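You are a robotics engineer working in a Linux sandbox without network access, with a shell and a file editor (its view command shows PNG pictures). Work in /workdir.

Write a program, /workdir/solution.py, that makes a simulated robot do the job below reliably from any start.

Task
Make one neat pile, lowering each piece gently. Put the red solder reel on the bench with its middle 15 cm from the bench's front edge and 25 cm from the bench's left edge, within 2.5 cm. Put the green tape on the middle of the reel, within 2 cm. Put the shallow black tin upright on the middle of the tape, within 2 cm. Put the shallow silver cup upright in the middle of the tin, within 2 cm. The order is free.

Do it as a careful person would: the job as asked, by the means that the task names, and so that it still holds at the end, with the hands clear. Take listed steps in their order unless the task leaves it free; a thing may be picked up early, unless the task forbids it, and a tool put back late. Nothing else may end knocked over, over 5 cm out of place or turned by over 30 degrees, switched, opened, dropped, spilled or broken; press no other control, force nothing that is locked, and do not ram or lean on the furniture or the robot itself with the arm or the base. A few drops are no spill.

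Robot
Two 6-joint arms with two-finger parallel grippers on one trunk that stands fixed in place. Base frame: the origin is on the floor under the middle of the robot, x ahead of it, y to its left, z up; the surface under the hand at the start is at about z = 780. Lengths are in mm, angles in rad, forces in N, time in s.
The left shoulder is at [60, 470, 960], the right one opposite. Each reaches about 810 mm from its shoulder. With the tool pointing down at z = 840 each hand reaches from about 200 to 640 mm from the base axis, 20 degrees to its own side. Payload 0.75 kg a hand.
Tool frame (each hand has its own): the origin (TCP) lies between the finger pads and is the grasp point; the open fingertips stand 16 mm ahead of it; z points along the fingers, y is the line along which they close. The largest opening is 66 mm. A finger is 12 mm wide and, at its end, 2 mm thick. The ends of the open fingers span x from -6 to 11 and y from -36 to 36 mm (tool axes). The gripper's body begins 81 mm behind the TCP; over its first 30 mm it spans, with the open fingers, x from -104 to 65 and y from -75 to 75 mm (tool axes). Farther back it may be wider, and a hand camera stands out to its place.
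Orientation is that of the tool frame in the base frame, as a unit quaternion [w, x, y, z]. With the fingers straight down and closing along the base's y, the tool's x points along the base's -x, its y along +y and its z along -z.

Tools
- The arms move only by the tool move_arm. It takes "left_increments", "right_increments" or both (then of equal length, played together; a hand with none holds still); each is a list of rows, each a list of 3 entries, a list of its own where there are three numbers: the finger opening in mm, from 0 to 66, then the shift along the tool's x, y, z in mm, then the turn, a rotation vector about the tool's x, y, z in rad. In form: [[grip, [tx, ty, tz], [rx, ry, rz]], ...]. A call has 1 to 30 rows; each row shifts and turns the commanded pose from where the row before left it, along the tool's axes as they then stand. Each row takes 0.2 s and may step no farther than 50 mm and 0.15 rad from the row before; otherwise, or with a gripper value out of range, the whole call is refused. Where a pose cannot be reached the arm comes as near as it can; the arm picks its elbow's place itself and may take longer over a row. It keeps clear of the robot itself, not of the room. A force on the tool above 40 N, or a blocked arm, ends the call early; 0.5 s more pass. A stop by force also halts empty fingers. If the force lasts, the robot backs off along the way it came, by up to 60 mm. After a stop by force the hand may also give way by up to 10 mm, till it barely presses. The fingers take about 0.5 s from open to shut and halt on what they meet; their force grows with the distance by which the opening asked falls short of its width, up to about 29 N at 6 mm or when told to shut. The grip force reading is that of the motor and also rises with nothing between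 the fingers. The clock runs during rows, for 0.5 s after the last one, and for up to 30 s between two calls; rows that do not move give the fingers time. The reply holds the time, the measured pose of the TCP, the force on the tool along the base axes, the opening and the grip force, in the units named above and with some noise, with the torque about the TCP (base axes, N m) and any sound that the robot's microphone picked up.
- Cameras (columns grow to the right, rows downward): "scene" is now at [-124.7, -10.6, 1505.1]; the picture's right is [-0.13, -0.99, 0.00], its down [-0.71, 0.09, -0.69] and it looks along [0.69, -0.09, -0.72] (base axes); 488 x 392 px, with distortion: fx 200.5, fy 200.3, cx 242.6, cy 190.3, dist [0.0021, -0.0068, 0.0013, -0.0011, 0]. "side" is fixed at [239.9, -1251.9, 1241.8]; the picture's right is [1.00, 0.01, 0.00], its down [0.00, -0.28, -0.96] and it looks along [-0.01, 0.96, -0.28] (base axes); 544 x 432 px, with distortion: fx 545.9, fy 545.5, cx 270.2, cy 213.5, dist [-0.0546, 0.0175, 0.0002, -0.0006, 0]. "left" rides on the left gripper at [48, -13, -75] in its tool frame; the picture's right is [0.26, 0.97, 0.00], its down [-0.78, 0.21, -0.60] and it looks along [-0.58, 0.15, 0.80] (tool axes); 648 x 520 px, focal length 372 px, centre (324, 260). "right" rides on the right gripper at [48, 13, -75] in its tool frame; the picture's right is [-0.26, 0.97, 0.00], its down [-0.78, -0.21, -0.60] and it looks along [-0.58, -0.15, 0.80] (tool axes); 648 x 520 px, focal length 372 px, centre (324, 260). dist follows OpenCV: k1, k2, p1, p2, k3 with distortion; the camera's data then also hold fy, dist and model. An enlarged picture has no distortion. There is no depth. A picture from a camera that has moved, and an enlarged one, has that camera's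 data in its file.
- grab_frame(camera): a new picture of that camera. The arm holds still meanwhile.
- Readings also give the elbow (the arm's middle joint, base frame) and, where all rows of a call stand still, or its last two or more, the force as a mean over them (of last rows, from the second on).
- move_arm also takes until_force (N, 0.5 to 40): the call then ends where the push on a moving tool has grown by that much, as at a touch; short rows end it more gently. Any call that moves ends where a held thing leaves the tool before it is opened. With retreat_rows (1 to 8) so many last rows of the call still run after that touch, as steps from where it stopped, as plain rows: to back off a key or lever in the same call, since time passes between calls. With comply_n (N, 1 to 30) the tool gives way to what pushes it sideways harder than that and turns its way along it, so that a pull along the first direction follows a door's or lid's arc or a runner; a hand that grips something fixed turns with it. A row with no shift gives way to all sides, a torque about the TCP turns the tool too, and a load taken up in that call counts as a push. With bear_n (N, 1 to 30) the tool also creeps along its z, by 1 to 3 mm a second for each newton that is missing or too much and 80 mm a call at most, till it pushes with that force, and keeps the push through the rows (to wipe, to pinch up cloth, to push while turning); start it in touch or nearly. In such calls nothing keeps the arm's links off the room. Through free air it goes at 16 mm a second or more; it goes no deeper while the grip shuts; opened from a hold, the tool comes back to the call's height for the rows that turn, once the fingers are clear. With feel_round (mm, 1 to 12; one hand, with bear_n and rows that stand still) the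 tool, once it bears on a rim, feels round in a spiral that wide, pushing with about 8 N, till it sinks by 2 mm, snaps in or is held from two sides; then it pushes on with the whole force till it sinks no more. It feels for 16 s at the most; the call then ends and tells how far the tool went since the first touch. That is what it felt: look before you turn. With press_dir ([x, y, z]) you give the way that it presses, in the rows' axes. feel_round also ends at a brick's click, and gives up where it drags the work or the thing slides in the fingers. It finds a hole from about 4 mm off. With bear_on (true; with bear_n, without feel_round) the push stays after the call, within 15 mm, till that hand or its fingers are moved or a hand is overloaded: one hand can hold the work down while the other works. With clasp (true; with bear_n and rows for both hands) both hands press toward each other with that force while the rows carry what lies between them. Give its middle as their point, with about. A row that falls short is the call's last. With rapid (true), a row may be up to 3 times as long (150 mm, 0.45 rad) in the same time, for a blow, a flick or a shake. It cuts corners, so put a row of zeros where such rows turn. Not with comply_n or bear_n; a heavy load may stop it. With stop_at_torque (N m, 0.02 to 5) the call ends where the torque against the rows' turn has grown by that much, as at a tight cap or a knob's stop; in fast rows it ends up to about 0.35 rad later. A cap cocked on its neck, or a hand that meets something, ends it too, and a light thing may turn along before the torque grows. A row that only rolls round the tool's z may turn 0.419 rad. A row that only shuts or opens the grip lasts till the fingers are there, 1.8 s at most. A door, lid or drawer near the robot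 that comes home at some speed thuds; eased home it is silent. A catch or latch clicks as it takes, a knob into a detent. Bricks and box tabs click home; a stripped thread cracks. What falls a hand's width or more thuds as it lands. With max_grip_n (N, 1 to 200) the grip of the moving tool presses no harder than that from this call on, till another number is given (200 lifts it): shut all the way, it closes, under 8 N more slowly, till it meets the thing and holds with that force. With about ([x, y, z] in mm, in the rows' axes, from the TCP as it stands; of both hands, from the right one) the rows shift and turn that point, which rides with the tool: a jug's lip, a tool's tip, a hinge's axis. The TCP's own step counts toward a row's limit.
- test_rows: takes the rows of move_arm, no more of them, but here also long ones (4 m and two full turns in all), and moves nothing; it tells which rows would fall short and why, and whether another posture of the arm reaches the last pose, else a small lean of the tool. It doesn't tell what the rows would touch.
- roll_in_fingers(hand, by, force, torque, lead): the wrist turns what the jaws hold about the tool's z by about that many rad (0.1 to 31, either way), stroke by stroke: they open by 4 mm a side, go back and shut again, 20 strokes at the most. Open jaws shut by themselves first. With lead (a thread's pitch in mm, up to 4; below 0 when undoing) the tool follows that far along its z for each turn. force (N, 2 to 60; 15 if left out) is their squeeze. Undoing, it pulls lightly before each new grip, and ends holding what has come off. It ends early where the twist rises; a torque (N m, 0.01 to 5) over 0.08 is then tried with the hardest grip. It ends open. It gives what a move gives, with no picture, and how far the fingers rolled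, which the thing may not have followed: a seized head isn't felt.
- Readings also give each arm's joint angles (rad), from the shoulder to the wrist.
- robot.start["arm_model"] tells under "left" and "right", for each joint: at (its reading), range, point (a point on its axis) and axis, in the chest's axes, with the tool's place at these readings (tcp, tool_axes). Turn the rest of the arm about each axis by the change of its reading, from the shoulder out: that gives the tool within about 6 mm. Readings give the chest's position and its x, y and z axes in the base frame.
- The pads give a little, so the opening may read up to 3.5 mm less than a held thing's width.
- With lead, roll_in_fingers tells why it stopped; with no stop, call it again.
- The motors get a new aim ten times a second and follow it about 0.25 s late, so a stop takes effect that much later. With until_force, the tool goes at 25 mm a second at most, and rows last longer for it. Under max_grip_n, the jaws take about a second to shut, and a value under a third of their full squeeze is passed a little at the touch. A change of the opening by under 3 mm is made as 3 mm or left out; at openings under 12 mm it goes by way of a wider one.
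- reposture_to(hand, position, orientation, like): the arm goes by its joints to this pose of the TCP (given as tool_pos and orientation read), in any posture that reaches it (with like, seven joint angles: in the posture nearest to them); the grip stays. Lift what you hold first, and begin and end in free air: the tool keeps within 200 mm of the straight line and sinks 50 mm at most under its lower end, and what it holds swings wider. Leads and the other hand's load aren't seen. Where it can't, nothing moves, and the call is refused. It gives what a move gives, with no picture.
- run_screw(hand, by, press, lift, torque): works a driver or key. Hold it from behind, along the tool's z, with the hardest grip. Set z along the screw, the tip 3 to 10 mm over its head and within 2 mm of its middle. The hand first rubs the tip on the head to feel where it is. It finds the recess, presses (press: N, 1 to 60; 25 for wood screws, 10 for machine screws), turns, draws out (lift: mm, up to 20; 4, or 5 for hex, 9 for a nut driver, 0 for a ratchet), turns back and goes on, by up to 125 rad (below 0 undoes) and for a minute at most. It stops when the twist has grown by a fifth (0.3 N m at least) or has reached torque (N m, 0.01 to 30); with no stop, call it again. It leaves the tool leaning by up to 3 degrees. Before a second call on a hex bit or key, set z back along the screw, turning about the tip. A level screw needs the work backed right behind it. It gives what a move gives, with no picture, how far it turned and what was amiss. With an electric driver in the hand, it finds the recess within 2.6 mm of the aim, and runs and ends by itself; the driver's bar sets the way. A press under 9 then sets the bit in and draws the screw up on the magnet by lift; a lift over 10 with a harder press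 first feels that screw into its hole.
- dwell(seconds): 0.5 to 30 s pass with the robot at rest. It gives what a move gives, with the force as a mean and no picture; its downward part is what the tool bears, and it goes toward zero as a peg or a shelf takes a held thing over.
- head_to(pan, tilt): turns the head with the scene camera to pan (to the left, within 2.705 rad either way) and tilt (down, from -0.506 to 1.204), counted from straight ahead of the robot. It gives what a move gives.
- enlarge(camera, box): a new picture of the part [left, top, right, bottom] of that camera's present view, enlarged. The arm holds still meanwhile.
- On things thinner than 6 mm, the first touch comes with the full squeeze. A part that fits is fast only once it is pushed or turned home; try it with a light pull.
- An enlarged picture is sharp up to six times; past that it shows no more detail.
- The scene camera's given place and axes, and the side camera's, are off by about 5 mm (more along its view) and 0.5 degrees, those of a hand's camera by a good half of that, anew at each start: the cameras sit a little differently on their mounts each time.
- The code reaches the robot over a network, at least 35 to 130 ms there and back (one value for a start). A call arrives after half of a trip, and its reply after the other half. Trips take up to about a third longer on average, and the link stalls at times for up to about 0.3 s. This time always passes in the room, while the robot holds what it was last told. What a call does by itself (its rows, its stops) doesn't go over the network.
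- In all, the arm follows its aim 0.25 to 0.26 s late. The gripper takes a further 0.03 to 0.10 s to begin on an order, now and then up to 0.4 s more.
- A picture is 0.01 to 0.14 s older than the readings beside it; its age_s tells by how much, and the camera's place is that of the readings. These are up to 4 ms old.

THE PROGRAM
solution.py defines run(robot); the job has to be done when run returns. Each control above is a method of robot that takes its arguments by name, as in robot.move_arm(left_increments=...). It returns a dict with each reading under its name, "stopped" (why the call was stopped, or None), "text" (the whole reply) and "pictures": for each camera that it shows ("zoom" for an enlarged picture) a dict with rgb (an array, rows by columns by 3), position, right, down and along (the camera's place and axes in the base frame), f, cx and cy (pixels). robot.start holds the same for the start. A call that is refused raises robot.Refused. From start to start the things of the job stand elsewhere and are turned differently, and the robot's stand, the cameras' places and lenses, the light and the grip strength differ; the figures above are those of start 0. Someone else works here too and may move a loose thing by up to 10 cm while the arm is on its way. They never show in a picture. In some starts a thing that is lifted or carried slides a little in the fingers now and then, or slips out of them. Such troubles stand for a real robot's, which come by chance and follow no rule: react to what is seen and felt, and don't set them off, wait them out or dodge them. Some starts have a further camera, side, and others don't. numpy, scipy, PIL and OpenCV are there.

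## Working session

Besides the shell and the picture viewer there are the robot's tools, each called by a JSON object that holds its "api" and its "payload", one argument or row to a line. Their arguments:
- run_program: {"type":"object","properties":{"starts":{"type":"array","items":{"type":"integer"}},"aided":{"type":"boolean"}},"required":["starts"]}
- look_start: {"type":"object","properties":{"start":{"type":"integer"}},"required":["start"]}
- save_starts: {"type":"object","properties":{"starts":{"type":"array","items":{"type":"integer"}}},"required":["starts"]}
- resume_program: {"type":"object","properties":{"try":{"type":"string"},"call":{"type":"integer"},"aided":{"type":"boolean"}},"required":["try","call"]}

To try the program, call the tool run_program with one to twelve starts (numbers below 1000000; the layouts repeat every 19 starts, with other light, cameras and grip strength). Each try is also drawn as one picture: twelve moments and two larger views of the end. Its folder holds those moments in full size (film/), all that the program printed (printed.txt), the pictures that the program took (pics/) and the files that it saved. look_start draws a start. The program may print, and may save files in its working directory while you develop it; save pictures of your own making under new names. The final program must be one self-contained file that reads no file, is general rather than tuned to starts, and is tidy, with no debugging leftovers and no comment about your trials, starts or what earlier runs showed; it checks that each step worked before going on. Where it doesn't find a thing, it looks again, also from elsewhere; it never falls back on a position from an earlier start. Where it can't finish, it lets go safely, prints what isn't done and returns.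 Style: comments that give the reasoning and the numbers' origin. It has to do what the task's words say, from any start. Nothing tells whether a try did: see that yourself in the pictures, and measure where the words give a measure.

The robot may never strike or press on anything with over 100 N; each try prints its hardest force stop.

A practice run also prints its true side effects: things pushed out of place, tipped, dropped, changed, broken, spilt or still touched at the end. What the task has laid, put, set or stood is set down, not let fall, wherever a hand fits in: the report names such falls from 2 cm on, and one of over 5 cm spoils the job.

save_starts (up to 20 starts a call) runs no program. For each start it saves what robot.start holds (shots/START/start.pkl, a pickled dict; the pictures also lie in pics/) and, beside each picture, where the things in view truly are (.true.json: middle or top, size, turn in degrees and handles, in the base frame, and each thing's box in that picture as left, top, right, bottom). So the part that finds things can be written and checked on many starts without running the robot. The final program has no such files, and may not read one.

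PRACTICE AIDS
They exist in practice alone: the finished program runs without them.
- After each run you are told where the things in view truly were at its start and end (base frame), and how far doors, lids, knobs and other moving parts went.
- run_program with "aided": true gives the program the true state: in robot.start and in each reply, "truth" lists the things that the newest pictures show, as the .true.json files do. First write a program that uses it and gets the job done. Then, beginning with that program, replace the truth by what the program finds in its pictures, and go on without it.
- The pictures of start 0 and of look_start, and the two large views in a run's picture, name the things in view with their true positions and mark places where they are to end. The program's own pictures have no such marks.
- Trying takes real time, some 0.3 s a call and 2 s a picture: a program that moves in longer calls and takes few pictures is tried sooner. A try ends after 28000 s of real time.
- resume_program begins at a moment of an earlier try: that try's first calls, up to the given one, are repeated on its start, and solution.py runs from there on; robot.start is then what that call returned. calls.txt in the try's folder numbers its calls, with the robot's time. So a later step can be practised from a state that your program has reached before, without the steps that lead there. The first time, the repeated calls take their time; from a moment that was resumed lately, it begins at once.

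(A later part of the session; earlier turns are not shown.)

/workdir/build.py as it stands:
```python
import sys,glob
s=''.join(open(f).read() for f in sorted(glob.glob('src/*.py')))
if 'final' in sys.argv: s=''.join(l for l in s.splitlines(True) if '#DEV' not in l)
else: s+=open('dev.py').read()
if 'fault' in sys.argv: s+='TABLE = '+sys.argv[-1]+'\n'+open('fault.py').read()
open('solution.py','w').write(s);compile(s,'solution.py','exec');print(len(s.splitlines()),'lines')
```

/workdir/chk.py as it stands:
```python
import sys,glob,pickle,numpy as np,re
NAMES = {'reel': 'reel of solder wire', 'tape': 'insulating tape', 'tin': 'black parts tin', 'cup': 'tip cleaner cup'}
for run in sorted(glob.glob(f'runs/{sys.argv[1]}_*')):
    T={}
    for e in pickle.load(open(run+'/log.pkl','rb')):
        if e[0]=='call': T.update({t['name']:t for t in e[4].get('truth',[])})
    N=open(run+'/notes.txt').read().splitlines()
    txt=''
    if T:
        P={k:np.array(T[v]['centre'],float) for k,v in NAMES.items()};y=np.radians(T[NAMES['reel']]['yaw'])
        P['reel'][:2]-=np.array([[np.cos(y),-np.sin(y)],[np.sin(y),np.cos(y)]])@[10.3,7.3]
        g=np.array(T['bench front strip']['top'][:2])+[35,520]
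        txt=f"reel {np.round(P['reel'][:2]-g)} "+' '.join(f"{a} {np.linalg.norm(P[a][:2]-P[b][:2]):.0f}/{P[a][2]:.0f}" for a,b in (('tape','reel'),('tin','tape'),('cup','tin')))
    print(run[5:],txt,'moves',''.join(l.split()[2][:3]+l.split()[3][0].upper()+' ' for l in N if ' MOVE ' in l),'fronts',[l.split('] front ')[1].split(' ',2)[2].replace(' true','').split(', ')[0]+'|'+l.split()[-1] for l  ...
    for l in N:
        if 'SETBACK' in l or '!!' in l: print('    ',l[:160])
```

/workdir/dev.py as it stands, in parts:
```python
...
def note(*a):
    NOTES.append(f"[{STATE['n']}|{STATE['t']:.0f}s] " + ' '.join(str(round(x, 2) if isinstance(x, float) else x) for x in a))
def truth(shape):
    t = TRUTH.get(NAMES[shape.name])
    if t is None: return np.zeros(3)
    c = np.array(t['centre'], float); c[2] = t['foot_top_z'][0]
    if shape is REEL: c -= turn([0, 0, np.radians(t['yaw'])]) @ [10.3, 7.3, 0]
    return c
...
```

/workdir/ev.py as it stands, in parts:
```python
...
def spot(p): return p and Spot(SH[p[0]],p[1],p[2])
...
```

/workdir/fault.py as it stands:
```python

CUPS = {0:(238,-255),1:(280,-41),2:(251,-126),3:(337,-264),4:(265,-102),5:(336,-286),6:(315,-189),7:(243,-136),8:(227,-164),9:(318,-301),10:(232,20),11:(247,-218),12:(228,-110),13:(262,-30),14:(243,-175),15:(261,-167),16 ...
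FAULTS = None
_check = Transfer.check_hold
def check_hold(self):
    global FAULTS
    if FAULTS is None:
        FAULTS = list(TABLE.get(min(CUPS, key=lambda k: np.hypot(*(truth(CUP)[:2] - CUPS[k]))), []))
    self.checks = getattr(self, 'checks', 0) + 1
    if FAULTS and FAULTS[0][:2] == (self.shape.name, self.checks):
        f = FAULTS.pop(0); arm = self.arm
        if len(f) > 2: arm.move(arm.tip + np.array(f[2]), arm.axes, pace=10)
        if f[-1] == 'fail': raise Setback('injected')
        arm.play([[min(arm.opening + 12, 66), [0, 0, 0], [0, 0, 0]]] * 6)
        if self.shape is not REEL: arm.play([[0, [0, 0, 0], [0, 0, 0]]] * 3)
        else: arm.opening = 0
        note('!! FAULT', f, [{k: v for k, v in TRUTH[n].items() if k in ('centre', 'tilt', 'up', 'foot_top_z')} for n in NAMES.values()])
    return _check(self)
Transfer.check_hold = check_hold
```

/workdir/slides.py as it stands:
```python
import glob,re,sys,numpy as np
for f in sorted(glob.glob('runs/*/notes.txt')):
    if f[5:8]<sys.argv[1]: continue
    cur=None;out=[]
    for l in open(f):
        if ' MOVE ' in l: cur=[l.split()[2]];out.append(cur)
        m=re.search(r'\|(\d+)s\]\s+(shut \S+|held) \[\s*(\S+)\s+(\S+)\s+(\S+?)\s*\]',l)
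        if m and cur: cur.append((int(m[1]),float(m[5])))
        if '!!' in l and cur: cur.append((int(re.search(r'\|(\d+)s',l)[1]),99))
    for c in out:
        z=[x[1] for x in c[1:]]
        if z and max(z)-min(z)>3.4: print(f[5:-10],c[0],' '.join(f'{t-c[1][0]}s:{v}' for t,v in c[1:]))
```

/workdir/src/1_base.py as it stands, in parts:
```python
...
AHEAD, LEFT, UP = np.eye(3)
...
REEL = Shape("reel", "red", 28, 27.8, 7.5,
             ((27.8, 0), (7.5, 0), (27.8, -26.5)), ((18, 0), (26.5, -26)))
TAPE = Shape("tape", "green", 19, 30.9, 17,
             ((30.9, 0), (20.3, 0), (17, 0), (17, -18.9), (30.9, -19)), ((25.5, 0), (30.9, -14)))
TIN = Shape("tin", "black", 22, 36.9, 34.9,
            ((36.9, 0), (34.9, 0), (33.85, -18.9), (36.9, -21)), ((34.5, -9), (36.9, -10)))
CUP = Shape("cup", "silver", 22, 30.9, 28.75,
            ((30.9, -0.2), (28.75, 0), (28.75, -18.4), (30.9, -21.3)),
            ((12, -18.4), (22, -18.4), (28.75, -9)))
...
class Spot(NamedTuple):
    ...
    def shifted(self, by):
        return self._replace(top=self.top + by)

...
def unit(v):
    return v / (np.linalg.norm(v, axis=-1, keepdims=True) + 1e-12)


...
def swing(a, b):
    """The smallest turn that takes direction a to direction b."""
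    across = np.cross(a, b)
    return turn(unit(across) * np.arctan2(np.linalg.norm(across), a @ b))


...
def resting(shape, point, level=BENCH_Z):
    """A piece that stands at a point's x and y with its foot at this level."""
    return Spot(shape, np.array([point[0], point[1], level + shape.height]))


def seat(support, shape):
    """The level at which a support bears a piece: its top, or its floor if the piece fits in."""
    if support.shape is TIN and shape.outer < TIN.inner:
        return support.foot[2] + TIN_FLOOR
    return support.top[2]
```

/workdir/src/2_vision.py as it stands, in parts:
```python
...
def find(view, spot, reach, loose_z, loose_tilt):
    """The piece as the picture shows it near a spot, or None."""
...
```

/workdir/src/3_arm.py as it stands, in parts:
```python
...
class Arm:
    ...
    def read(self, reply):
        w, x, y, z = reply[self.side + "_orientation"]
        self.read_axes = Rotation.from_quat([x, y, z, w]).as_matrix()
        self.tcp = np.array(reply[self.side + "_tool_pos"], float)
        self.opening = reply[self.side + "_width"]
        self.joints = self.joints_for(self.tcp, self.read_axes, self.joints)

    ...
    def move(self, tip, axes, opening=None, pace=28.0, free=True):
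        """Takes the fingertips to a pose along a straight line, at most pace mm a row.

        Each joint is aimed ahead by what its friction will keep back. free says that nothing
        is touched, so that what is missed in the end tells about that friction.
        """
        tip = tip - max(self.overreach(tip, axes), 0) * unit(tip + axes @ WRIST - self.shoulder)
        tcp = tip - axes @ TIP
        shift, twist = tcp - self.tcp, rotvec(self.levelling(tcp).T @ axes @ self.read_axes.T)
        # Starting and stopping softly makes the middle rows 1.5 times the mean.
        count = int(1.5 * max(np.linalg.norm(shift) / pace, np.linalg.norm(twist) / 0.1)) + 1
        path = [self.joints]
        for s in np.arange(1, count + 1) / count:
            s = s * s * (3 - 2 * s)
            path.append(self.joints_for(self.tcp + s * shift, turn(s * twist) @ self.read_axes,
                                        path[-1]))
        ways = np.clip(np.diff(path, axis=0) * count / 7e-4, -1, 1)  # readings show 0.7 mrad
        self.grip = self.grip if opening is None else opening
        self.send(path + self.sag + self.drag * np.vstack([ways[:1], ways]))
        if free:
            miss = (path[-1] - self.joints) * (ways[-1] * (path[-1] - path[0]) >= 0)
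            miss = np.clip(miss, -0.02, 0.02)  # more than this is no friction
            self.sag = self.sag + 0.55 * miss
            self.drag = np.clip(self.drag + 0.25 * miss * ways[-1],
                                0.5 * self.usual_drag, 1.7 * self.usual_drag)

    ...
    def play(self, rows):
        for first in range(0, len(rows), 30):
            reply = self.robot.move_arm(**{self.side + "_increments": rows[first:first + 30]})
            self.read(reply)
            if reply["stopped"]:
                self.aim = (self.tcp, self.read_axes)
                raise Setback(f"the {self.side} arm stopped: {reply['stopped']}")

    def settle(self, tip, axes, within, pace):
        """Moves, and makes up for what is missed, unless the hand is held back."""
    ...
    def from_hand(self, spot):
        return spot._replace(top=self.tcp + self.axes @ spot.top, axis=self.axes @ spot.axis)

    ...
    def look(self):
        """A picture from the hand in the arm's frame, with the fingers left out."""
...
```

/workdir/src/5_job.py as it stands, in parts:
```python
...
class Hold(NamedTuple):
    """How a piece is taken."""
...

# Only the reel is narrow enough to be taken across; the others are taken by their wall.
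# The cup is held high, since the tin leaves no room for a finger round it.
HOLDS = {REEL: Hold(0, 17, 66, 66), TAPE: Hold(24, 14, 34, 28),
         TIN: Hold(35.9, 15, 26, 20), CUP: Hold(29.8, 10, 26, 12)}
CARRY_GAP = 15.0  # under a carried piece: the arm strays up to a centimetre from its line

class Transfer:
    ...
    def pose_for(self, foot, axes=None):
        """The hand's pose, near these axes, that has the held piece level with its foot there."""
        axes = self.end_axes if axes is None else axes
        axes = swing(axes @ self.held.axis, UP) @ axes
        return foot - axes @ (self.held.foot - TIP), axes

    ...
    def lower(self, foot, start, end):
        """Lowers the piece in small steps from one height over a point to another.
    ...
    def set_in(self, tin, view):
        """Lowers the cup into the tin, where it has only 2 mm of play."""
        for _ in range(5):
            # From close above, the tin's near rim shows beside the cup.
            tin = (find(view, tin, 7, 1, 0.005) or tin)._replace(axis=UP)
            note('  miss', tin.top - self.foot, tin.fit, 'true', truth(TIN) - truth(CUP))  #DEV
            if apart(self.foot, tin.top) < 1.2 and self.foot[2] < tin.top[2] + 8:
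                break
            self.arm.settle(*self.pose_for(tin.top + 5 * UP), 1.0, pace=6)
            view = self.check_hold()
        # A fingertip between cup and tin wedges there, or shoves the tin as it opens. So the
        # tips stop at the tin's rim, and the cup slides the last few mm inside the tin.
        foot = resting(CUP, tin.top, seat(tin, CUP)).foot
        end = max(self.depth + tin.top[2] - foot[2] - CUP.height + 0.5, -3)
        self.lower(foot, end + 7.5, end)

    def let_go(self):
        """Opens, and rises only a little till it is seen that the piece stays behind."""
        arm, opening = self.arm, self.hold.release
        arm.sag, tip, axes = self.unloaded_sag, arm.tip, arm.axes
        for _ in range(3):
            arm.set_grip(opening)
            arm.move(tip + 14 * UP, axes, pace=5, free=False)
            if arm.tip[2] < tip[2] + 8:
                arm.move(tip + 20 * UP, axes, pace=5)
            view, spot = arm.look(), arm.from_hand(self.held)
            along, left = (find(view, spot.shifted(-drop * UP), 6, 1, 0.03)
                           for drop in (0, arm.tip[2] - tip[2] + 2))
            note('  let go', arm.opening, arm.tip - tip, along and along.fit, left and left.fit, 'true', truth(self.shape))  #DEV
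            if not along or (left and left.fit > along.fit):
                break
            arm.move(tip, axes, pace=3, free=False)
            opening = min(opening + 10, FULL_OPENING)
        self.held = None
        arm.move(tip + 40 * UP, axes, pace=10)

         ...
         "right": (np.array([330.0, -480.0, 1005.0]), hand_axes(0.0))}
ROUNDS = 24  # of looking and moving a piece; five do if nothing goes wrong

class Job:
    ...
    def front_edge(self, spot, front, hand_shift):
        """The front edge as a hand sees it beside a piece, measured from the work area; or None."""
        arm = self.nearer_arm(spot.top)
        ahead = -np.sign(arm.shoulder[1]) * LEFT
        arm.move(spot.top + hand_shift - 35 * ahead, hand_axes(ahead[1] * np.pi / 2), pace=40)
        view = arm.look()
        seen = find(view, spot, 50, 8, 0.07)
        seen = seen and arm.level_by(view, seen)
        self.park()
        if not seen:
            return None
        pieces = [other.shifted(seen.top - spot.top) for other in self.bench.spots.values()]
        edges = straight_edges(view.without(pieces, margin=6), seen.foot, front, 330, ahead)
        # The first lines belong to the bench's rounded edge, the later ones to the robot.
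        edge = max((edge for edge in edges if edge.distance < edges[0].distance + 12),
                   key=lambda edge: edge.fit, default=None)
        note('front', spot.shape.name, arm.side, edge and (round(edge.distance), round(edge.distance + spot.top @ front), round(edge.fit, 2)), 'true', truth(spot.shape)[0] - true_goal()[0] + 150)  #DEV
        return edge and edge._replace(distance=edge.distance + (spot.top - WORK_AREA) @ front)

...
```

```bash
cd /workdir && for s in 15 19 4; do echo == $s; grep -E "MOVE|shut|held|!!|let go" runs/012_start$s/notes.txt | sed -E 's/ fit [0-9.]+//; s/the commanded.*//' | cut -c1-110; done
```

```text
== 15
[24|12s] MOVE cup right depth 10
[35|35s]   shut 3.5 [  3.6 -29.8   6.8]
[38|38s]   held [  2.9 -29.6   7.2] [ -0.2   0.3 -57.3] 3.5 true [ 261. -167.  796.]
[41|44s]   held [  3.3 -29.5   8. ] [  0.9   0.7 -57.3] 3.5 true [325.  20. 830.]
[62|65s]   let go 12.4 [-2.8 -6.   7.7] 0.5 0.73 true [326.  21. 780.]
[70|73s] MOVE cup right depth 15
[82|92s]   shut 3.5 [  2.4 -29.8   2.2]
[84|94s]   held [  2.8 -29.3   2. ] [ -0.    0.6 -57.3] 3.5 true [324.  20. 793.]
[88|102s]   held [  2.9 -29.5   2.3] [ -0.1   0.6 -57.3] 3.5 true [ 259. -165.  834.]
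[107|120s]   let go 12.4 [ 1.4  2.1 18.9] None 0.76 true [ 259. -165.  780.]
[117|126s] MOVE cup right depth 10
[127|142s]   shut 2.7 [  1.1 -29.8   6.1]
[129|144s]   held [  1.6 -29.5   5.2] [  0.9   0.8 -57.3] 2.7 true [ 257. -165.  793.]
[132|150s]   held [  2.  -29.3   6.1] [  0.7   0.7 -57.3] 2.7 true [324.  18. 827.]
[152|169s]   let go 12.7 [-1.5 -2.4 10.9] 0.49 0.75 true [326.  22. 780.]
[160|176s] MOVE cup right depth 15
[172|196s]   shut 2.4 [  3.6 -29.8   2.4]
[174|198s]   held [  2.6 -29.1   2.2] [ -0.3   1.1 -57.3] 2.4 true [326.  23. 792.]
[178|205s]   held [  2.2 -29.2   2.1] [ -0.4   1.3 -57.3] 2.4 true [ 258. -165.  833.]
[193|221s]   let go 12.2 [ 1.8  1.5 17.2] None 0.76 true [ 264. -166.  780.]
[202|227s] MOVE cup right depth 10
[215|246s]   shut 3.0 [  1.8 -29.8   5.2]
[217|248s]   held [  2.1 -29.6   5.7] [  1.2   0.6 -57.3] 3.0 true [ 261. -167.  793.]
[218|251s] !! stopped in row 10 (right hand): the held thing left the tool; 
[218|251s] SETBACK the right arm stopped: stopped in row 10 (right hand): the held thing left the tool; 
[229|260s] MOVE cup right depth 15
[244|280s] MOVE cup right depth 10
[256|300s]   shut 3.5 [  4.1 -29.8   7.4]
[259|303s]   held [  2.6 -29.4   7.7] [ -0.3   0.6 -57.3] 3.5 true [354. -41. 796.]
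[264|311s]   held [  3.  -29.3   7.7] [ -0.3   0.5 -57.3] 3.5 true [ 259. -166.  834.]
[283|330s]   let go 12.4 [-0.1  0.5 15.9] None 0.76 true [ 260. -165.  780.]
[294|336s] MOVE cup right depth 15
[304|352s]   shut 2.4 [  0.3 -29.8   0.2]
[306|354s]   held [  2.  -29.6  -0. ] [  0.4   1.  -57.3] 2.4 true [ 258. -162.  795.]
[309|360s]   held [  2.4 -29.   -0. ] [  0.4   0.9 -57.3] 2.4 true [323.  19. 828.]
[329|380s]   let go 12.4 [-1.1 -2.5 11.5] 0.49 0.77 true [326.  21. 780.]
== 19
[27|13s] MOVE cup right depth 10
[42|34s] MOVE cup right depth 15
[53|52s]   shut 2.5 [  0.5 -29.8   0.7]
[55|53s]   held [  2.2 -29.1   1. ] [  0.6   0.3 -57.3] 2.5 true [ 295. -228.  794.]
[57|57s]   held [  2.  -29.    0.7] [  0.6   0.3 -57.3] 2.5 true [330. -81. 791.]
[77|76s]   let go 12.3 [-2.8 -3.8 11.7] 0.5 0.77 true [331. -79. 780.]
[86|84s] MOVE cup right depth 10
[98|103s]   shut 2.2 [  2.7 -29.8   7.6]
[101|106s]   held [  2.9 -29.2   8.5] [ -0.3   0.1 -57.3] 2.2 true [330. -78. 796.]
[103|110s]   held [  2.6 -29.1   8.3] [ -0.2   0.1 -57.3] 2.2 true [ 240. -252.  801.]
[122|128s]   let go 12.2 [ 1.3  0.1 17.4] None 0.74 true [ 239. -255.  780.]
[134|134s] MOVE cup right depth 15
[144|150s]   shut 2.9 [  3.5 -29.8   1.2]
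[146|151s]   held [  1.7 -29.1   1.7] [ -0.1   0.5 -57.3] 2.7 true [ 239. -256.  793.]
[148|156s]   held [  2.1 -28.9   1.7] [ -0.    0.4 -57.3] 2.7 true [329. -82. 792.]
[168|174s]   let go 12.7 [-1.2 -1.5 13.1] None 0.78 true [332. -80. 780.]
[177|182s] MOVE cup right depth 10
[187|198s]   shut 2.3 [  3.1 -29.8   5.6]
[188|200s] !! stopped in row 6 (right hand): the held thing left the tool; 
[188|200s] SETBACK the right arm stopped: stopped in row 6 (right hand): the held thing left the tool; 
[198|209s] MOVE cup right depth 15
[210|230s]   shut 2.3 [  2.6 -29.8   1.4]
[212|232s]   held [  2.6 -28.9   1.9] [  0.2   0.8 -57.3] 2.3 true [328. -80. 794.]
[214|236s]   held [  2.5 -29.2   2.3] [  0.2   0.7 -57.3] 2.3 true [ 238. -251.  798.]
[233|254s]   let go 12.3 [ 1.1  1.8 17.1] None 0.75 true [ 239. -254.  780.]
[245|260s] MOVE cup right depth 10
[258|279s]   shut 2.9 [  3.  -29.8   6.3]
[260|280s]   held [  1.9 -29.6   6.7] [  0.3   0.2 -57.3] 2.9 true [ 240. -253.  796.]
[262|285s]   held [  2.2 -29.2   6.7] [  0.3   0.  -57.3] 2.9 true [330. -83. 793.]
[281|300s]   let go 12.0 [-0.  -2.1  8.2] 0.51 0.78 true [332. -81. 780.]
[290|308s] MOVE cup right depth 15
[300|325s]   shut 3.6 [ -0.6 -29.8  -0.1]
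[302|327s]   held [  2.8 -29.7   0.3] [  0.6   0.1 -57.3] 3.5 true [328. -86. 794.]
[304|331s]   held [  2.5 -29.6   0.7] [  0.7   0.1 -57.3] 3.5 true [ 240. -251.  798.]
[323|349s]   let go 12.5 [ 0.8  0.4 16.8] None 0.75 true [ 238. -253.  780.]
== 4
[24|14s] MOVE cup right depth 10
[36|40s]   shut 2.2 [  0.7 -29.8   5.7]
[39|43s]   held [  2.2 -28.5   6.2] [  0.5   0.6 -57.3] 2.2 true [ 263. -104.  794.]
[41|45s]   held [  2.4 -28.    6.1] [  0.3   0.5 -57.3] 2.2 true [316. -37. 795.]
[60|63s]   let go 12.6 [-0.8 -0.7  9.5] 0.51 0.71 true [318. -35. 780.]
[69|71s] MOVE cup right depth 15
[79|90s]   shut 3.0 [  0.  -29.8   0.3]
[81|91s]   held [  2.1 -28.    0.8] [  0.5   0.1 -57.3] 3.0 true [315. -37. 795.]
[83|94s]   held [  2.2 -28.2   1.1] [  0.6   0.1 -57.3] 3.0 true [ 264. -101.  799.]
[102|112s]   let go 11.8 [ 0.1  0.3 17.1] None 0.73 true [ 265. -100.  780.]
[111|119s] MOVE cup right depth 10
[121|136s]   shut 3.3 [  1.1 -29.8   5.7]
[123|138s]   held [  2.6 -28.6   6.8] [  0.6   0.2 -57.3] 3.3 true [ 263. -103.  793.]
[125|141s]   held [  2.6 -28.3   6.7] [  0.7   0.  -57.3] 3.3 true [315. -37. 793.]
[144|159s]   let go 12.6 [-0.3 -1.7  9.6] 0.56 0.69 true [318. -36. 780.]
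[152|166s] MOVE cup right depth 15
[166|189s]   shut 3.3 [  2.1 -29.8   2.2]
[168|191s]   held [  2.6 -28.1   2.3] [  0.2   0.2 -57.3] 3.3 true [316. -37. 794.]
[170|193s]   held [  2.5 -28.6   2.8] [  0.2   0.  -57.3] 3.3 true [ 264. -100.  798.]
[189|212s]   let go 11.5 [ 0.6  1.9 16.4] None 0.69 true [265. -99. 780.]
[198|218s] MOVE cup right depth 10
[208|236s]   shut 3.3 [  1.9 -29.8   5.5]
[210|238s]   held [  2.6 -28.6   6. ] [  0.8   0.3 -57.3] 3.3 true [ 263. -100.  793.]
[212|240s]   held [  2.8 -28.4   5.8] [  0.8   0.4 -57.3] 3.3 true [316. -37. 794.]
[231|258s]   let go 11.5 [-0.7 -1.5 10.8] 0.49 0.7 true [317. -36. 780.]
[239|266s] MOVE cup right depth 15
[251|286s]   shut 3.3 [  2.2 -29.8   0.4]
[253|288s]   held [  3.  -28.2   0.6] [  0.7   0.3 -57.3] 3.3 true [315. -35. 795.]
[255|291s]   held [  2.7 -28.6   0.8] [  0.7   0.4 -57.3] 3.3 true [ 265. -101.  798.]
[274|308s]   let go 12.6 [-0.1  0.7 15.1] None 0.74 true [ 264. -102.  780.]
[283|315s] MOVE cup right depth 10
[293|333s]   shut 3.0 [  3.  -29.8   5.6]
[295|335s]   held [  2.5 -28.6   6. ] [  0.7   0.7 -57.3] 3.0 true [ 263. -102.  792.]
[297|337s]   held [  2.6 -28.4   5.9] [  0.6   0.6 -57.3] 3.0 true [315. -37. 793.]
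[316|355s]   let go 12.2 [-1.6 -2.6  8.7] 0.54 0.7 true [317. -35. 780.]
[324|362s] MOVE cup right depth 15
[335|382s]   shut 3.3 [  4.4 -29.8   1.6]
[337|383s]   held [  2.7 -28.2   2.3] [  0.5   0.7 -57.3] 3.3 true [316. -34. 792.]
[339|386s]   held [  2.8 -28.3   2.6] [  0.5   0.7 -57.3] 3.3 true [ 264. -102.  798.]
[358|404s]   let go 12.2 [ 0.3  0.4 16.2] None 0.73 true [ 264. -101.  780.]
```

```bash
cd /workdir && python3 slides.py 004 | grep -v "^010"; for p in reel tape tin cup; do echo $p $(cat runs/0{04,05,06,07,08,09,11}_*/notes.txt | grep -c "MOVE $p"); done
```

```text
006_start2 cup 0s:6.7 1s:6.1 8s:11.8 14s:11.5 16s:99
006_start4 cup 0s:6.3 2s:99
009_start15 tin 0s:1.9 3s:4.4 10s:8.0 14s:8.7 17s:9.1
009_start15 cup 0s:6.7 2s:99
009_start18 tin 0s:0.5 3s:3.0 11s:3.4 14s:1.9 17s:-0.1
011_start15 cup 0s:5.9 1s:5.8 5s:99
011_start15 cup 0s:6.1 2s:99
011_start15 cup 0s:7.2 2s:7.0 6s:99
011_start15 cup 0s:7.4 3s:7.3 10s:11.6 13s:13.5
011_start19 cup 0s:6.0 2s:6.2 7s:99
011_start2 tin 0s:1.0 2s:2.5 10s:6.4
012_start15 cup 0s:5.2 2s:5.7 5s:99
012_start19 cup 0s:5.6 2s:99
reel 33
tape 33
tin 30
cup 39cat: 'runs/004_*/notes.txt': No such file or directory
cat: 'runs/007_*/notes.txt': No such file or directory
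cat: 'runs/004_*/notes.txt': No such file or directory
cat: 'runs/007_*/notes.txt': No such file or directory
cat: 'runs/004_*/notes.txt': No such file or directory
cat: 'runs/007_*/notes.txt': No such file or directory
cat: 'runs/004_*/notes.txt': No such file or directory
cat: 'runs/007_*/notes.txt': No such file or directory
```

```bash
cd /workdir && python3 - <<'EOF'
import re
p='src/5_job.py'; s=open(p).read()
s=s.replace("""# Only the reel is narrow enough to be taken across; the others are taken by their wall.
# The cup is held high, since the tin leaves no room for a finger round it.
HOLDS = {REEL: Hold(0, 17, 66, 66), TAPE: Hold(24, 14, 34, 28),
         TIN: Hold(35.9, 15, 26, 20), CUP: Hold(29.8, 10, 26, 12)}
""","""# Only the reel is narrow enough to be taken across; the others are taken by their wall,
# with the tips 4 to 5 mm over the floor, which is as deep as the arm's errors allow.
HOLDS = {REEL: Hold(0, 17, 66, 66), TAPE: Hold(24, 14, 34, 28),
         TIN: Hold(35.9, 15, 26, 20), CUP: Hold(29.8, 14.5, 26, 12)}
""")
s=s.replace("""        # A fingertip between cup and tin wedges there, or shoves the tin as it opens. So the
        # tips stop at the tin's rim, and the cup slides the last few mm inside the tin.
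        foot = resting(CUP, tin.top, seat(tin, CUP)).foot
        end = max(self.depth + tin.top[2] - foot[2] - CUP.height + 0.5, -3)
        self.lower(foot, end + 7.5, end)
""","""        # A fingertip between cup and tin wedges there, or shoves the tin as it opens. So the
        # tips stop at the tin's rim, and the hand rolls about them till the cup's far side
        # is at the tin's floor. Let go, the cup only has to tip level.
        foot = resting(CUP, tin.top, seat(tin, CUP)).foot
        end = max(self.depth + tin.top[2] - foot[2] - CUP.height + 0.5, -3)
        if self.lower(foot, end + 7.5, end) is None:
            tip, gap = arm.tip, max(self.foot[2] - foot[2] - 1, 0)
            across = unit((foot - tip) * [1, 1, 0])
            axes = swing(UP, 2 * CUP.outer * UP + gap * across) @ arm.axes
            for _ in range(2):  # the second move makes up for the first one's miss
                arm.move(tip, axes, pace=3, free=False)
                arm.look()  #DEV
                note('  rolled', gap, arm.tip - tip, self.foot - foot, 'true', truth(CUP), 'tin', truth(TIN))  #DEV
""")
s=s.replace("""        \"\"\"Lowers the cup into the tin, where it has only 2 mm of play.\"\"\"
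        for _ in range(5):""","""        \"\"\"Lowers the cup into the tin, where it has only 3 mm of play.\"\"\"
        arm = self.arm
        for _ in range(5):""")
s=s.replace("""            self.arm.settle(*self.pose_for(tin.top + 5 * UP), 1.0, pace=6)""","""            arm.settle(*self.pose_for(tin.top + 5 * UP), 1.0, pace=6)""")
s=s.replace("""        arm.sag, tip, axes = self.unloaded_sag, arm.tip, arm.axes
        for _ in range(3):""","""        arm.sag, tip, axes = self.unloaded_sag, arm.tip, arm.axes
        stays = resting(self.shape, self.foot, self.foot[2] - 3)
        for _ in range(3):""")
s=s.replace("""            view, spot = arm.look(), arm.from_hand(self.held)
            along, left = (find(view, spot.shifted(-drop * UP), 6, 1, 0.03)
                           for drop in (0, arm.tip[2] - tip[2] + 2))
""","""            view = arm.look()
            along = find(view, arm.from_hand(self.held), 6, 1, 0.03)
            left = find(view, stays, 6, 2.5, 0.03)
""")
s=s.replace("left and left.fit, 'true', truth(self.shape))","left and left.fit, left and left.top - stays.top, 'true', truth(self.shape), truth(TIN))")
s=s.replace("five do if nothing goes wrong","five do if all goes well")
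open(p,'w').write(s)
p='src/3_arm.py'; s=open(p).read()
s=s.replace("""        count = int(1.5 * max(np.linalg.norm(shift) / pace, np.linalg.norm(twist) / 0.1)) + 1
""","""        rows = max(np.linalg.norm(shift) / pace, np.linalg.norm(twist) / min(pace / 200, 0.1))
        count = int(1.5 * rows) + 1
""")
s=s.replace("""        # Starting and stopping softly makes the middle rows 1.5 times the mean.
""","""        # The wrist, some 200 mm up, keeps that pace too. Starting and stopping softly makes
        # the middle rows 1.5 times the mean.
""")
open(p,'w').write(s)
EOF
python3 build.py
```

```text
1262 lines
```

{"api": "run_program", "payload": {
  "starts": [15,19,29,30],
  "aided": true
}}

```text
start 15: the program ran to its end; ended at 281 s after 201 calls; force stops 0; side effects: none; picture: runs/013_start15/film.png
truly, at the start (base frame, mm): reel of solder wire middle [369.0, 169.0, 794.0], turned -94.0 degrees; bench front strip top [315.0, -500.0, 780.0], turned -90.0 degrees; insulating tape middle [246.0, 99.0, 789.0], turned 96.0 degrees; black parts tin middle [381.0, -142.0, 791.0], turned -109.0 degrees; tip cleaner cup middle [261.0, -167.0, 791.0], turned 19.0 degrees; sponge middle [460.0, 190.0, 796.0]; pliers middle [497.0, -239.0, 788.0], turned -106.0 degrees; mug middle [625.0, 205.0, 827.0], turned 110.0 degrees; dusting brush middle [487.0, -10.0, 788.0], turned -89.0 degrees; flux brush middle [585.0, -250.0, 788.0], turned -77.0 degrees; green penlight cell middle [490.0, -420.0, 787.0], turned -66.0 degrees; block battery middle [635.0, -115.0, 804.0], turned -55.0 degrees; blown glass fuse middle [620.0, 50.0, 783.0], turned -50.0 degrees; bulged brown capacitor middle [648.0, 94.0, 789.0], turned -130.0 degrees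; ceramic fuse middle [612.0, -50.0, 783.0], turned -90.0 degrees; glass fuse middle [616.0, 0.0, 783.0], turned -70.0 degrees
truly, at the end (base frame, mm): reel of solder wire middle [350.0, 9.0, 794.0], turned -107.0 degrees; bench front strip top [315.0, -500.0, 780.0], turned -90.0 degrees; insulating tape middle [346.0, 19.0, 817.0], turned 57.0 degrees; black parts tin middle [342.0, 21.0, 838.0], turned -94.0 degrees; tip cleaner cup middle [341.0, 22.0, 842.0], turned 66.0 degrees; white penlight cell middle [498.0, -482.0, 787.0], turned -138.0 degrees; green penlight cell middle [490.0, -420.0, 787.0], turned -66.0 degrees; sponge middle [460.0, 190.0, 796.0]; cross screwdriver middle [575.0, -465.0, 795.0], turned -107.0 degrees; green timing board middle [530.0, -660.0, 785.0], turned -90.0 degrees; pliers middle [497.0, -239.0, 788.0], turned -106.0 degrees; mug middle [625.0, 205.0, 827.0], turned 110.0 degrees; cement resistor middle [500.0, -770.0, 784.0], turned -20.0 degrees; flux brush middle [585.0, -250.0, 788.0], turned -77.0 degrees; desk fan vanes middle [728.0, -300.0, 1045.0], turned to 0.0 degrees (shut 0.0, open 180.0)
truly, parts that move: desk fan vanes turns from 0 (shut) to 180 (open) degrees: 0 at the start, 0 to 0 on the way, 0 at the end; second drawer chest drawer slides from 0 (shut) to 315 (open) mm: 0 at the start, 0 to 0 on the way, 0 at the end
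The pile stands at its place.

start 19: the program ran to its end; ended at 304 s after 222 calls; force stops 0; side effects: none; picture: runs/013_start19/film.png
truly, at the start (base frame, mm): reel of solder wire middle [356.0, 24.0, 794.0], turned 8.0 degrees; bench front strip top [315.0, -600.0, 780.0], turned -90.0 degrees; insulating tape middle [244.0, 44.0, 789.0], turned -100.0 degrees; black parts tin middle [340.0, -335.0, 791.0], turned -73.0 degrees; tip cleaner cup middle [238.0, -255.0, 791.0], turned 58.0 degrees; sponge middle [460.0, 90.0, 796.0]; pliers middle [497.0, -339.0, 788.0], turned -106.0 degrees; green penlight cell middle [490.0, -520.0, 787.0], turned -66.0 degrees; dusting brush middle [487.0, -110.0, 788.0], turned -89.0 degrees; white penlight cell middle [498.0, -582.0, 787.0], turned -138.0 degrees; flux brush middle [585.0, -350.0, 788.0], turned -77.0 degrees; cross screwdriver middle [575.0, -565.0, 795.0], turned -107.0 degrees; mug middle [625.0, 105.0, 827.0], turned 110.0 degrees; blown glass fuse middle [620.0, -50.0, 783.0], turned -50.0 degrees; glass fuse middle [616.0, -100.0, 783.0], turned -70.0 degrees; desk fan vanes middle [728.0, -400.0, 1045.0], turned to 0.0 degrees (shut 0.0, open 180.0)
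truly, at the end (base frame, mm): reel of solder wire middle [363.0, -75.0, 794.0], turned 1.0 degrees; bench front strip top [315.0, -600.0, 780.0], turned -90.0 degrees; insulating tape middle [355.0, -81.0, 817.0], turned -116.0 degrees; black parts tin middle [350.0, -77.0, 838.0], turned -49.0 degrees; tip cleaner cup middle [351.0, -79.0, 842.0], turned 106.0 degrees; green penlight cell middle [490.0, -520.0, 787.0], turned -66.0 degrees; white penlight cell middle [498.0, -582.0, 787.0], turned -138.0 degrees; pliers middle [497.0, -339.0, 788.0], turned -106.0 degrees; cross screwdriver middle [575.0, -565.0, 795.0], turned -107.0 degrees; sponge middle [460.0, 90.0, 796.0]; flux brush middle [585.0, -350.0, 788.0], turned -77.0 degrees; desk fan vanes middle [728.0, -400.0, 1045.0], turned to 0.0 degrees (shut 0.0, open 180.0); green timing board middle [530.0, -760.0, 785.0], turned -90.0 degrees; desk fan speed dial middle [700.0, -400.0, 827.0], turned to 0.0 degrees (shut 0.0, open 120.0); mug middle [625.0, 105.0, 827.0], turned 110.0 degrees
truly, parts that move: desk fan vanes turns from 0 (shut) to 180 (open) degrees: 0 at the start, 0 to 0 on the way, 0 at the end; desk fan speed dial turns from 0 (shut) to 120 (open) degrees: 0 at the start, 0 to 0 on the way, 0 at the end; second drawer chest drawer slides from 0 (shut) to 315 (open) mm: 0 at the start, 0 to 0 on the way, 0 at the end; top drawer chest drawer slides from 0 (shut) to 315 (open) mm: 0 at the start, 0 to 0 on the way, 0 at the end
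The pile stands at its place.

start 29: the program ran to its end; ended at 280 s after 193 calls; force stops 0; side effects: none; picture: runs/013_start29/film.png
truly, at the start (base frame, mm): reel of solder wire middle [362.0, 149.0, 794.0], turned 87.0 degrees; bench front strip top [315.0, -500.0, 780.0], turned -90.0 degrees; insulating tape middle [272.0, 174.0, 789.0], turned -98.0 degrees; black parts tin middle [293.0, -79.0, 791.0], turned 72.0 degrees; tip cleaner cup middle [232.0, 20.0, 791.0], turned -100.0 degrees; sponge middle [460.0, 190.0, 796.0]; dusting brush middle [487.0, -10.0, 788.0], turned -89.0 degrees; mug middle [625.0, 205.0, 827.0], turned 110.0 degrees; pliers middle [497.0, -239.0, 788.0], turned -106.0 degrees; ceramic fuse middle [612.0, -50.0, 783.0], turned -90.0 degrees; bulged brown capacitor middle [648.0, 94.0, 789.0], turned -130.0 degrees; blown glass fuse middle [620.0, 50.0, 783.0], turned -50.0 degrees; glass fuse middle [616.0, 0.0, 783.0], turned -70.0 degrees; block battery middle [635.0, -115.0, 804.0], turned -55.0 degrees; flux brush middle [585.0, -250.0, 788.0], turned -77.0 degrees; blue relay middle [769.0, 178.0, 945.0], turned -58.0 degrees
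truly, at the end (base frame, mm): reel of solder wire middle [345.0, 29.0, 794.0], turned 77.0 degrees; bench front strip top [315.0, -500.0, 780.0], turned -90.0 degrees; insulating tape middle [350.0, 20.0, 817.0], turned -125.0 degrees; black parts tin middle [345.0, 18.0, 838.0], turned 69.0 degrees; tip cleaner cup middle [346.0, 19.0, 842.0], turned -157.0 degrees; white penlight cell middle [498.0, -482.0, 787.0], turned -138.0 degrees; green penlight cell middle [490.0, -420.0, 787.0], turned -66.0 degrees; sponge middle [460.0, 190.0, 796.0]; cross screwdriver middle [575.0, -465.0, 795.0], turned -107.0 degrees; green timing board middle [530.0, -660.0, 785.0], turned -90.0 degrees; pliers middle [497.0, -239.0, 788.0], turned -106.0 degrees; mug middle [625.0, 205.0, 827.0], turned 110.0 degrees; cement resistor middle [500.0, -770.0, 784.0], turned -20.0 degrees; flux brush middle [585.0, -250.0, 788.0], turned -77.0 degrees; desk fan vanes middle [728.0, -300.0, 1045.0], turned to 0.0 degrees (shut 0.0, open 180.0); dusting brush middle [487.0, -10.0, 788.0], turned -89.0 degrees
truly, parts that move: desk fan vanes turns from 0 (shut) to 180 (open) degrees: 0 at the start, 0 to 0 on the way, 0 at the end; top drawer chest drawer slides from 0 (shut) to 315 (open) mm: 0 at the start, 0 to 0 on the way, 0 at the end; second drawer chest drawer slides from 0 (shut) to 315 (open) mm: 0 at the start, 0 to 0 on the way, 0 at the end
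The pile stands at its place.

start 30: the program ran to its end; ended at 316 s after 205 calls; force stops 0; side effects: none; picture: runs/013_start30/film.png
truly, at the start (base frame, mm): reel of solder wire middle [272.0, 120.0, 794.0], turned 98.0 degrees; bench front strip top [315.0, -550.0, 780.0], turned -90.0 degrees; insulating tape middle [245.0, 5.0, 789.0], turned 43.0 degrees; black parts tin middle [373.0, -172.0, 791.0], turned -103.0 degrees; tip cleaner cup middle [247.0, -218.0, 791.0], turned -91.0 degrees; sponge middle [460.0, 140.0, 796.0]; pliers middle [497.0, -289.0, 788.0], turned -106.0 degrees; dusting brush middle [487.0, -60.0, 788.0], turned -89.0 degrees; mug middle [625.0, 155.0, 827.0], turned 110.0 degrees; flux brush middle [585.0, -300.0, 788.0], turned -77.0 degrees; blown glass fuse middle [620.0, 0.0, 783.0], turned -50.0 degrees; block battery middle [635.0, -165.0, 804.0], turned -55.0 degrees; bulged brown capacitor middle [648.0, 44.0, 789.0], turned -130.0 degrees; ceramic fuse middle [612.0, -100.0, 783.0], turned -90.0 degrees; glass fuse middle [616.0, -50.0, 783.0], turned -70.0 degrees; green penlight cell middle [490.0, -470.0, 787.0], turned -66.0 degrees
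truly, at the end (base frame, mm): reel of solder wire middle [346.0, -20.0, 794.0], turned 96.0 degrees; bench front strip top [315.0, -550.0, 780.0], turned -90.0 degrees; insulating tape middle [354.0, -28.0, 817.0], turned 79.0 degrees; black parts tin middle [351.0, -25.0, 838.0], turned -93.0 degrees; tip cleaner cup middle [352.0, -26.0, 842.0], turned -43.0 degrees; green penlight cell middle [490.0, -470.0, 787.0], turned -66.0 degrees; white penlight cell middle [498.0, -532.0, 787.0], turned -138.0 degrees; sponge middle [460.0, 140.0, 796.0]; cross screwdriver middle [575.0, -515.0, 795.0], turned -107.0 degrees; pliers middle [497.0, -289.0, 788.0], turned -106.0 degrees; green timing board middle [530.0, -710.0, 785.0], turned -90.0 degrees; flux brush middle [585.0, -300.0, 788.0], turned -77.0 degrees; mug middle [625.0, 155.0, 827.0], turned 110.0 degrees; desk fan vanes middle [728.0, -350.0, 1045.0], turned to 0.0 degrees (shut 0.0, open 180.0); desk fan speed dial middle [700.0, -350.0, 827.0], turned to 0.0 degrees (shut 0.0, open 120.0); cement resistor middle [500.0, -820.0, 784.0], turned -20.0 degrees
truly, parts that move: desk fan vanes turns from 0 (shut) to 180 (open) degrees: 0 at the start, 0 to 0 on the way, 0 at the end; desk fan speed dial turns from 0 (shut) to 120 (open) degrees: 0 at the start, 0 to 0 on the way, 0 at the end; second drawer chest drawer slides from 0 (shut) to 315 (open) mm: 0 at the start, 0 to 0 on the way, 0 at the end
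The pile stands at its place.
```

```bash
cd /workdir && python3 chk.py 013; for s in 15 19 29 30; do echo == $s; awk '/MOVE cup/{p=1} p' runs/013_start$s/notes.txt | grep -E "MOVE|shut|held|!!|let go|rolled|lower|miss" | cut -c1-170; done
```

```text
013_start15 reel [-4.  1.] tape 2/817 tin 4/838 cup 1/842 moves reeL tapL tinR cupR  fronts ['(49|46.0', '(65|61.0', '(52|46.0']
013_start19 reel [ 3. -2.] tape 3/817 tin 6/838 cup 2/842 moves reeR tapR tinR cupR  fronts ['(44|38.0', '(41|44.0', '(36|38.0', '(43|44.0']
013_start29 reel [-0. -3.] tape 3/817 tin 5/838 cup 1/842 moves reeL tapL tinR cupL  fronts ['(31|32.0', '(76|72.0', '(29|32.0']
013_start30 reel [4. 1.] tape 2/817 tin 4/838 cup 1/842 moves reeL tapR tinR cupR  fronts ['(49|45.0', '(39|47.0', '(48|45.0', '(45|47.0']
== 15
[150|208s] MOVE cup right swivel -0.8 lean 0.1 side -1 cost 11.65 rank 3 to [340.1  18.6 830.5]
[164|232s]   shut 3.0 [  0.3 -29.8   2.3]
[166|234s]   held [  1.5 -29.7   2.1] [ -4.5   0.5 -57.1] 3.0 fit 0.77 true [ 259. -168.  795.]
[170|244s]   held [  2.2 -29.4   2. ] [ -4.8   0.4 -57.1] 3.0 fit 0.8 true [340.  21. 866.]
[170|244s]   miss [  3.   -0.1 -18. ] 0.53 true [  3.  -1. -39.]
[175|250s]   held [  2.  -29.2   2.3] [ -4.6   0.3 -57.1] 3.0 fit 0.79 true [342.  21. 853.]
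[175|250s]   miss [ 0.9 -0.9 -4.2] 0.51 true [  1.  -1. -26.]
[180|255s]   held [  2.2 -29.5   2. ] [ -4.8   0.5 -57.1] 3.0 fit 0.8 true [343.  21. 856.]
[180|255s]   miss [-0.5 -0.6 -7. ] 0.54 true [  0.  -1. -29.]
[182|257s]   lower 18.26 [ 0.3 -0.1 19. ] true [343.  20. 849.]
[184|258s]   lower 15.76 [ 0.3 -0.  16.5] true [343.  20. 846.]
[186|260s]   lower 13.26 [-0.2 -0.3 12.4] true [342.  20. 842.]
[188|261s]   lower 10.76 [-0.7  0.6 11.1] true [342.  21. 841.]
[190|266s]   rolled 10.15 [-0.3 -0.2  0.4] [-2.3  1.4  7.1] true [341.  21. 833.] tin [342.  21. 827.]
[192|267s]   rolled 10.15 [-0.4  0.3  0. ] [-2.5  1.8  6.6] true [341.  22. 832.] tin [342.  21. 827.]
[197|273s]   let go 12.2 [-1.2 -0.5 15.1] None 0.79 [ 0.3 -0.8 -2.3] true [341.  22. 831.] [342.  21. 827.]
== 19
[173|234s] MOVE cup right swivel -0.8 lean 0.0 side -1 cost 9.65 rank 4 to [343.6 -80.7 830.5]
[187|257s]   shut 2.7 [  3.1 -29.8   2. ]
[189|259s]   held [  2.3 -29.3   1.8] [ -0.1   0.7 -57.3] 2.7 fit 0.79 true [ 237. -254.  794.]
[193|269s]   held [  2.6 -29.1   2. ] [ -0.    0.8 -57.3] 2.7 fit 0.85 true [354. -79. 867.]
[193|269s]   miss [  0.7  -0.1 -18.2] 0.57 true [  1.  -1. -40.]
[198|274s]   held [  2.7 -29.1   1.8] [ -0.1   0.9 -57.3] 2.7 fit 0.86 true [353. -80. 853.]
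[198|274s]   miss [ 1.1  0.7 -3.7] 0.49 true [  2.   0. -26.]
[200|276s]   held [  2.9 -29.    1.7] [  0.    0.9 -57.3] 2.7 fit 0.85 true [354. -80. 855.]
[200|276s]   miss [ 0.6  0.2 -6.1] 0.57 true [  1.   0. -28.]
[202|279s]   lower 18.33 [ 0.5  0.  18.7] true [355. -79. 849.]
[204|280s]   lower 15.83 [ 0.  -0.9 15.6] true [355. -80. 846.]
[206|282s]   lower 13.33 [ 0.9  1.7 13.6] true [356. -78. 844.]
[208|283s]   lower 10.83 [ 0.4 -0.6  9.5] true [355. -80. 840.]
[210|287s]   rolled 8.5 [-1.  -1.2 -1.9] [-1.6 -1.   3.9] true [355. -81. 830.] tin [355. -80. 827.]
[212|288s]   rolled 8.5 [-0.6 -0.9 -1.8] [-1.2 -0.6  3.9] true [355. -81. 830.] tin [355. -80. 827.]
[217|295s]   let go 12.7 [-2.5 -0.7 13.2] 0.48 0.77 [-3.4  0.9 -0.8] true [351. -79. 831.] [350. -77. 827.]
== 29
[149|214s] MOVE cup left swivel 1.2 lean 0.0 side 1 cost 10.85 rank 0 to [341.9  26.9 830.5]
[163|238s]   shut 3.2 [ 1.9 29.8  2. ]
[166|241s]   held [ 1.9 29.3  2.4] [  0.7  -0.1 -57.3] 3.2 fit 0.76 true [232.  18. 795.]
[171|253s]   held [ 2.3 29.6  2.4] [  0.5  -0.1 -57.3] 3.2 fit 0.77 true [346.  20. 868.]
[171|253s]   miss [  2.9   0.5 -19.9] 0.5 true [  2.   1. -41.]
[174|256s]   held [ 2.5 29.6  2.6] [  0.6  -0.2 -57.3] 3.2 fit 0.77 true [349.  20. 854.]
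[174|256s]   miss [-0.3  0.  -4.9] 0.5 true [ -1.   1. -27.]
[176|259s]   lower 17.83 [ 0.1  0.  17.1] true [349.  20. 847.]
[178|260s]   lower 15.33 [ 0.6 -0.8 14.7] true [350.  19. 845.]
[180|262s]   lower 12.83 [-0.2  0.5 10.8] true [349.  20. 841.]
[182|266s]   rolled 9.83 [-0.  -0.7 -1.1] [-1.8 -1.   5.3] true [349.  20. 831.] tin [348.  21. 827.]
[184|267s]   rolled 9.83 [-0.3  0.4 -1.9] [-2.1 -0.   4.3] true [349.  21. 830.] tin [348.  21. 827.]
[188|272s]   let go 12.2 [-1.  -0.8 12.1] 0.47 0.7 [-1.8 -1.4 -0. ] true [346.  19. 831.] [345.  18. 827.]
== 30
[154|239s] MOVE cup right swivel -0.8 lean 0.0 side -1 cost 9.65 rank 0 to [355.3 -21.2 830.5]
[169|266s]   shut 2.7 [  2.3 -29.8   1.5]
[171|268s]   held [  1.9 -29.4   1.1] [  0.5   0.8 -57.3] 2.4 fit 0.82 true [ 247. -218.  793.]
[176|279s]   held [  2.1 -28.7   1. ] [  0.2   0.9 -57.3] 2.4 fit 0.82 true [354. -24. 864.]
[176|279s]   miss [  1.2  -1.4 -18.1] 0.51 true [  0.  -3. -37.]
[181|285s]   held [  1.8 -28.7   1.1] [  0.4   0.8 -57.3] 2.4 fit 0.84 true [355. -26. 851.]
[181|285s]   miss [-0.2  0.2 -3.8] 0.52 true [ -1.  -1. -24.]
[183|287s]   lower 18.99 [-0.8  1.1 21.2] true [354. -25. 849.]
[185|289s]   lower 16.49 [ 0.4  0.6 19.8] true [355. -25. 848.]
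[187|290s]   lower 13.99 [-0.4  1.  16.9] true [354. -25. 845.]
[189|292s]   lower 11.49 [-0.1  1.3 14.5] true [355. -25. 843.]
[191|294s]   lower 8.99 [-0.2 -0.4  9.3] true [355. -26. 837.]
[193|298s]   rolled 8.26 [0.5 1.  2. ] [-0.6  1.4  7.5] true [356. -26. 830.] tin [354. -27. 827.]
[195|300s]   rolled 8.26 [-0.   0.1  2. ] [-1.2  0.4  7.5] true [355. -27. 830.] tin [354. -27. 827.]
[200|306s]   let go 12.6 [-0.6 -0.2 11.8] 0.48 0.77 [-2.   0.7 -2.1] true [352. -26. 831.] [351. -25. 827.]
```

```bash
cd /workdir && python3 - <<'EOF'
p='src/5_job.py'; s=open(p).read()
s=s.replace("- CUP.height + 0.5, -3)","- CUP.height + 2.5, -3)")
s=s.replace("""        # tips stop at the tin's rim, and the hand rolls about them till the cup's far side
        # is at the tin's floor. Let go, the cup only has to tip level.""","""        # tips stop just over the tin's rim, and the hand rolls about them till the cup's far
        # side is at the tin's floor. Let go, the cup only has to tip level.""")
open(p,'w').write(s)
EOF
cat fault.py; grep -h "^TABLE" runs/010_start19/*.py 2>/dev/null; ls runs/010_start19
```

```text
CUPS = {0:(238,-255),1:(280,-41),2:(251,-126),3:(337,-264),4:(265,-102),5:(336,-286),6:(315,-189),7:(243,-136),8:(227,-164),9:(318,-301),10:(232,20),11:(247,-218),12:(228,-110),13:(262,-30),14:(243,-175),15:(261,-167),16:(301,-125),17:(268,-188),18:(240,-195)}
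FAULTS = None
_check = Transfer.check_hold
def check_hold(self):
    global FAULTS
    if FAULTS is None:
        FAULTS = list(TABLE.get(min(CUPS, key=lambda k: np.hypot(*(truth(CUP)[:2] - CUPS[k]))), []))
    self.checks = getattr(self, 'checks', 0) + 1
    if FAULTS and FAULTS[0][:2] == (self.shape.name, self.checks):
        f = FAULTS.pop(0); arm = self.arm
        if len(f) > 2: arm.move(arm.tip + np.array(f[2]), arm.axes, pace=10)
        if f[-1] == 'fail': raise Setback('injected')
        arm.play([[min(arm.opening + 12, 66), [0, 0, 0], [0, 0, 0]]] * 6)
        if self.shape is not REEL: arm.play([[0, [0, 0, 0], [0, 0, 0]]] * 3)
        else: arm.opening = 0
        note('!! FAULT', f, [{k: v for k, v in TRUTH[n].items() if k in ('centre', 'tilt', 'up', 'foot_top_z')} for n in NAMES.values()])
    return _check(self)
Transfer.check_hold = check_hold
TABLE = {0:[('cup',3)],1:[('cup',2)],3:[('tin',3)],4:[('tin',2),('cup',4,(8,5,0))],6:[('tape',3),('cup',2,(0,0,0),'fail')],7:[('reel',2,(10,25,0)),('tin',4,(14,0,0))]}
calls.txt
film
film.png
log.pkl
notes.txt
pics
printed.txt
solution.py
```

```bash
cd /workdir && python3 build.py fault "{0:[('cup',2,(25,0,0))],1:[('tin',2,(0,35,0))],3:[('tape',2,(-30,0,0))],4:[('tin',2,(14,0,0)),('cup',3,(8,5,0))],6:[('tape',1),('cup',2,(0,0,0),'fail')],7:[('reel',2,(10,25,0)),('cup',2,(0,-40,0))]}"
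```

```text
1282 lines
```

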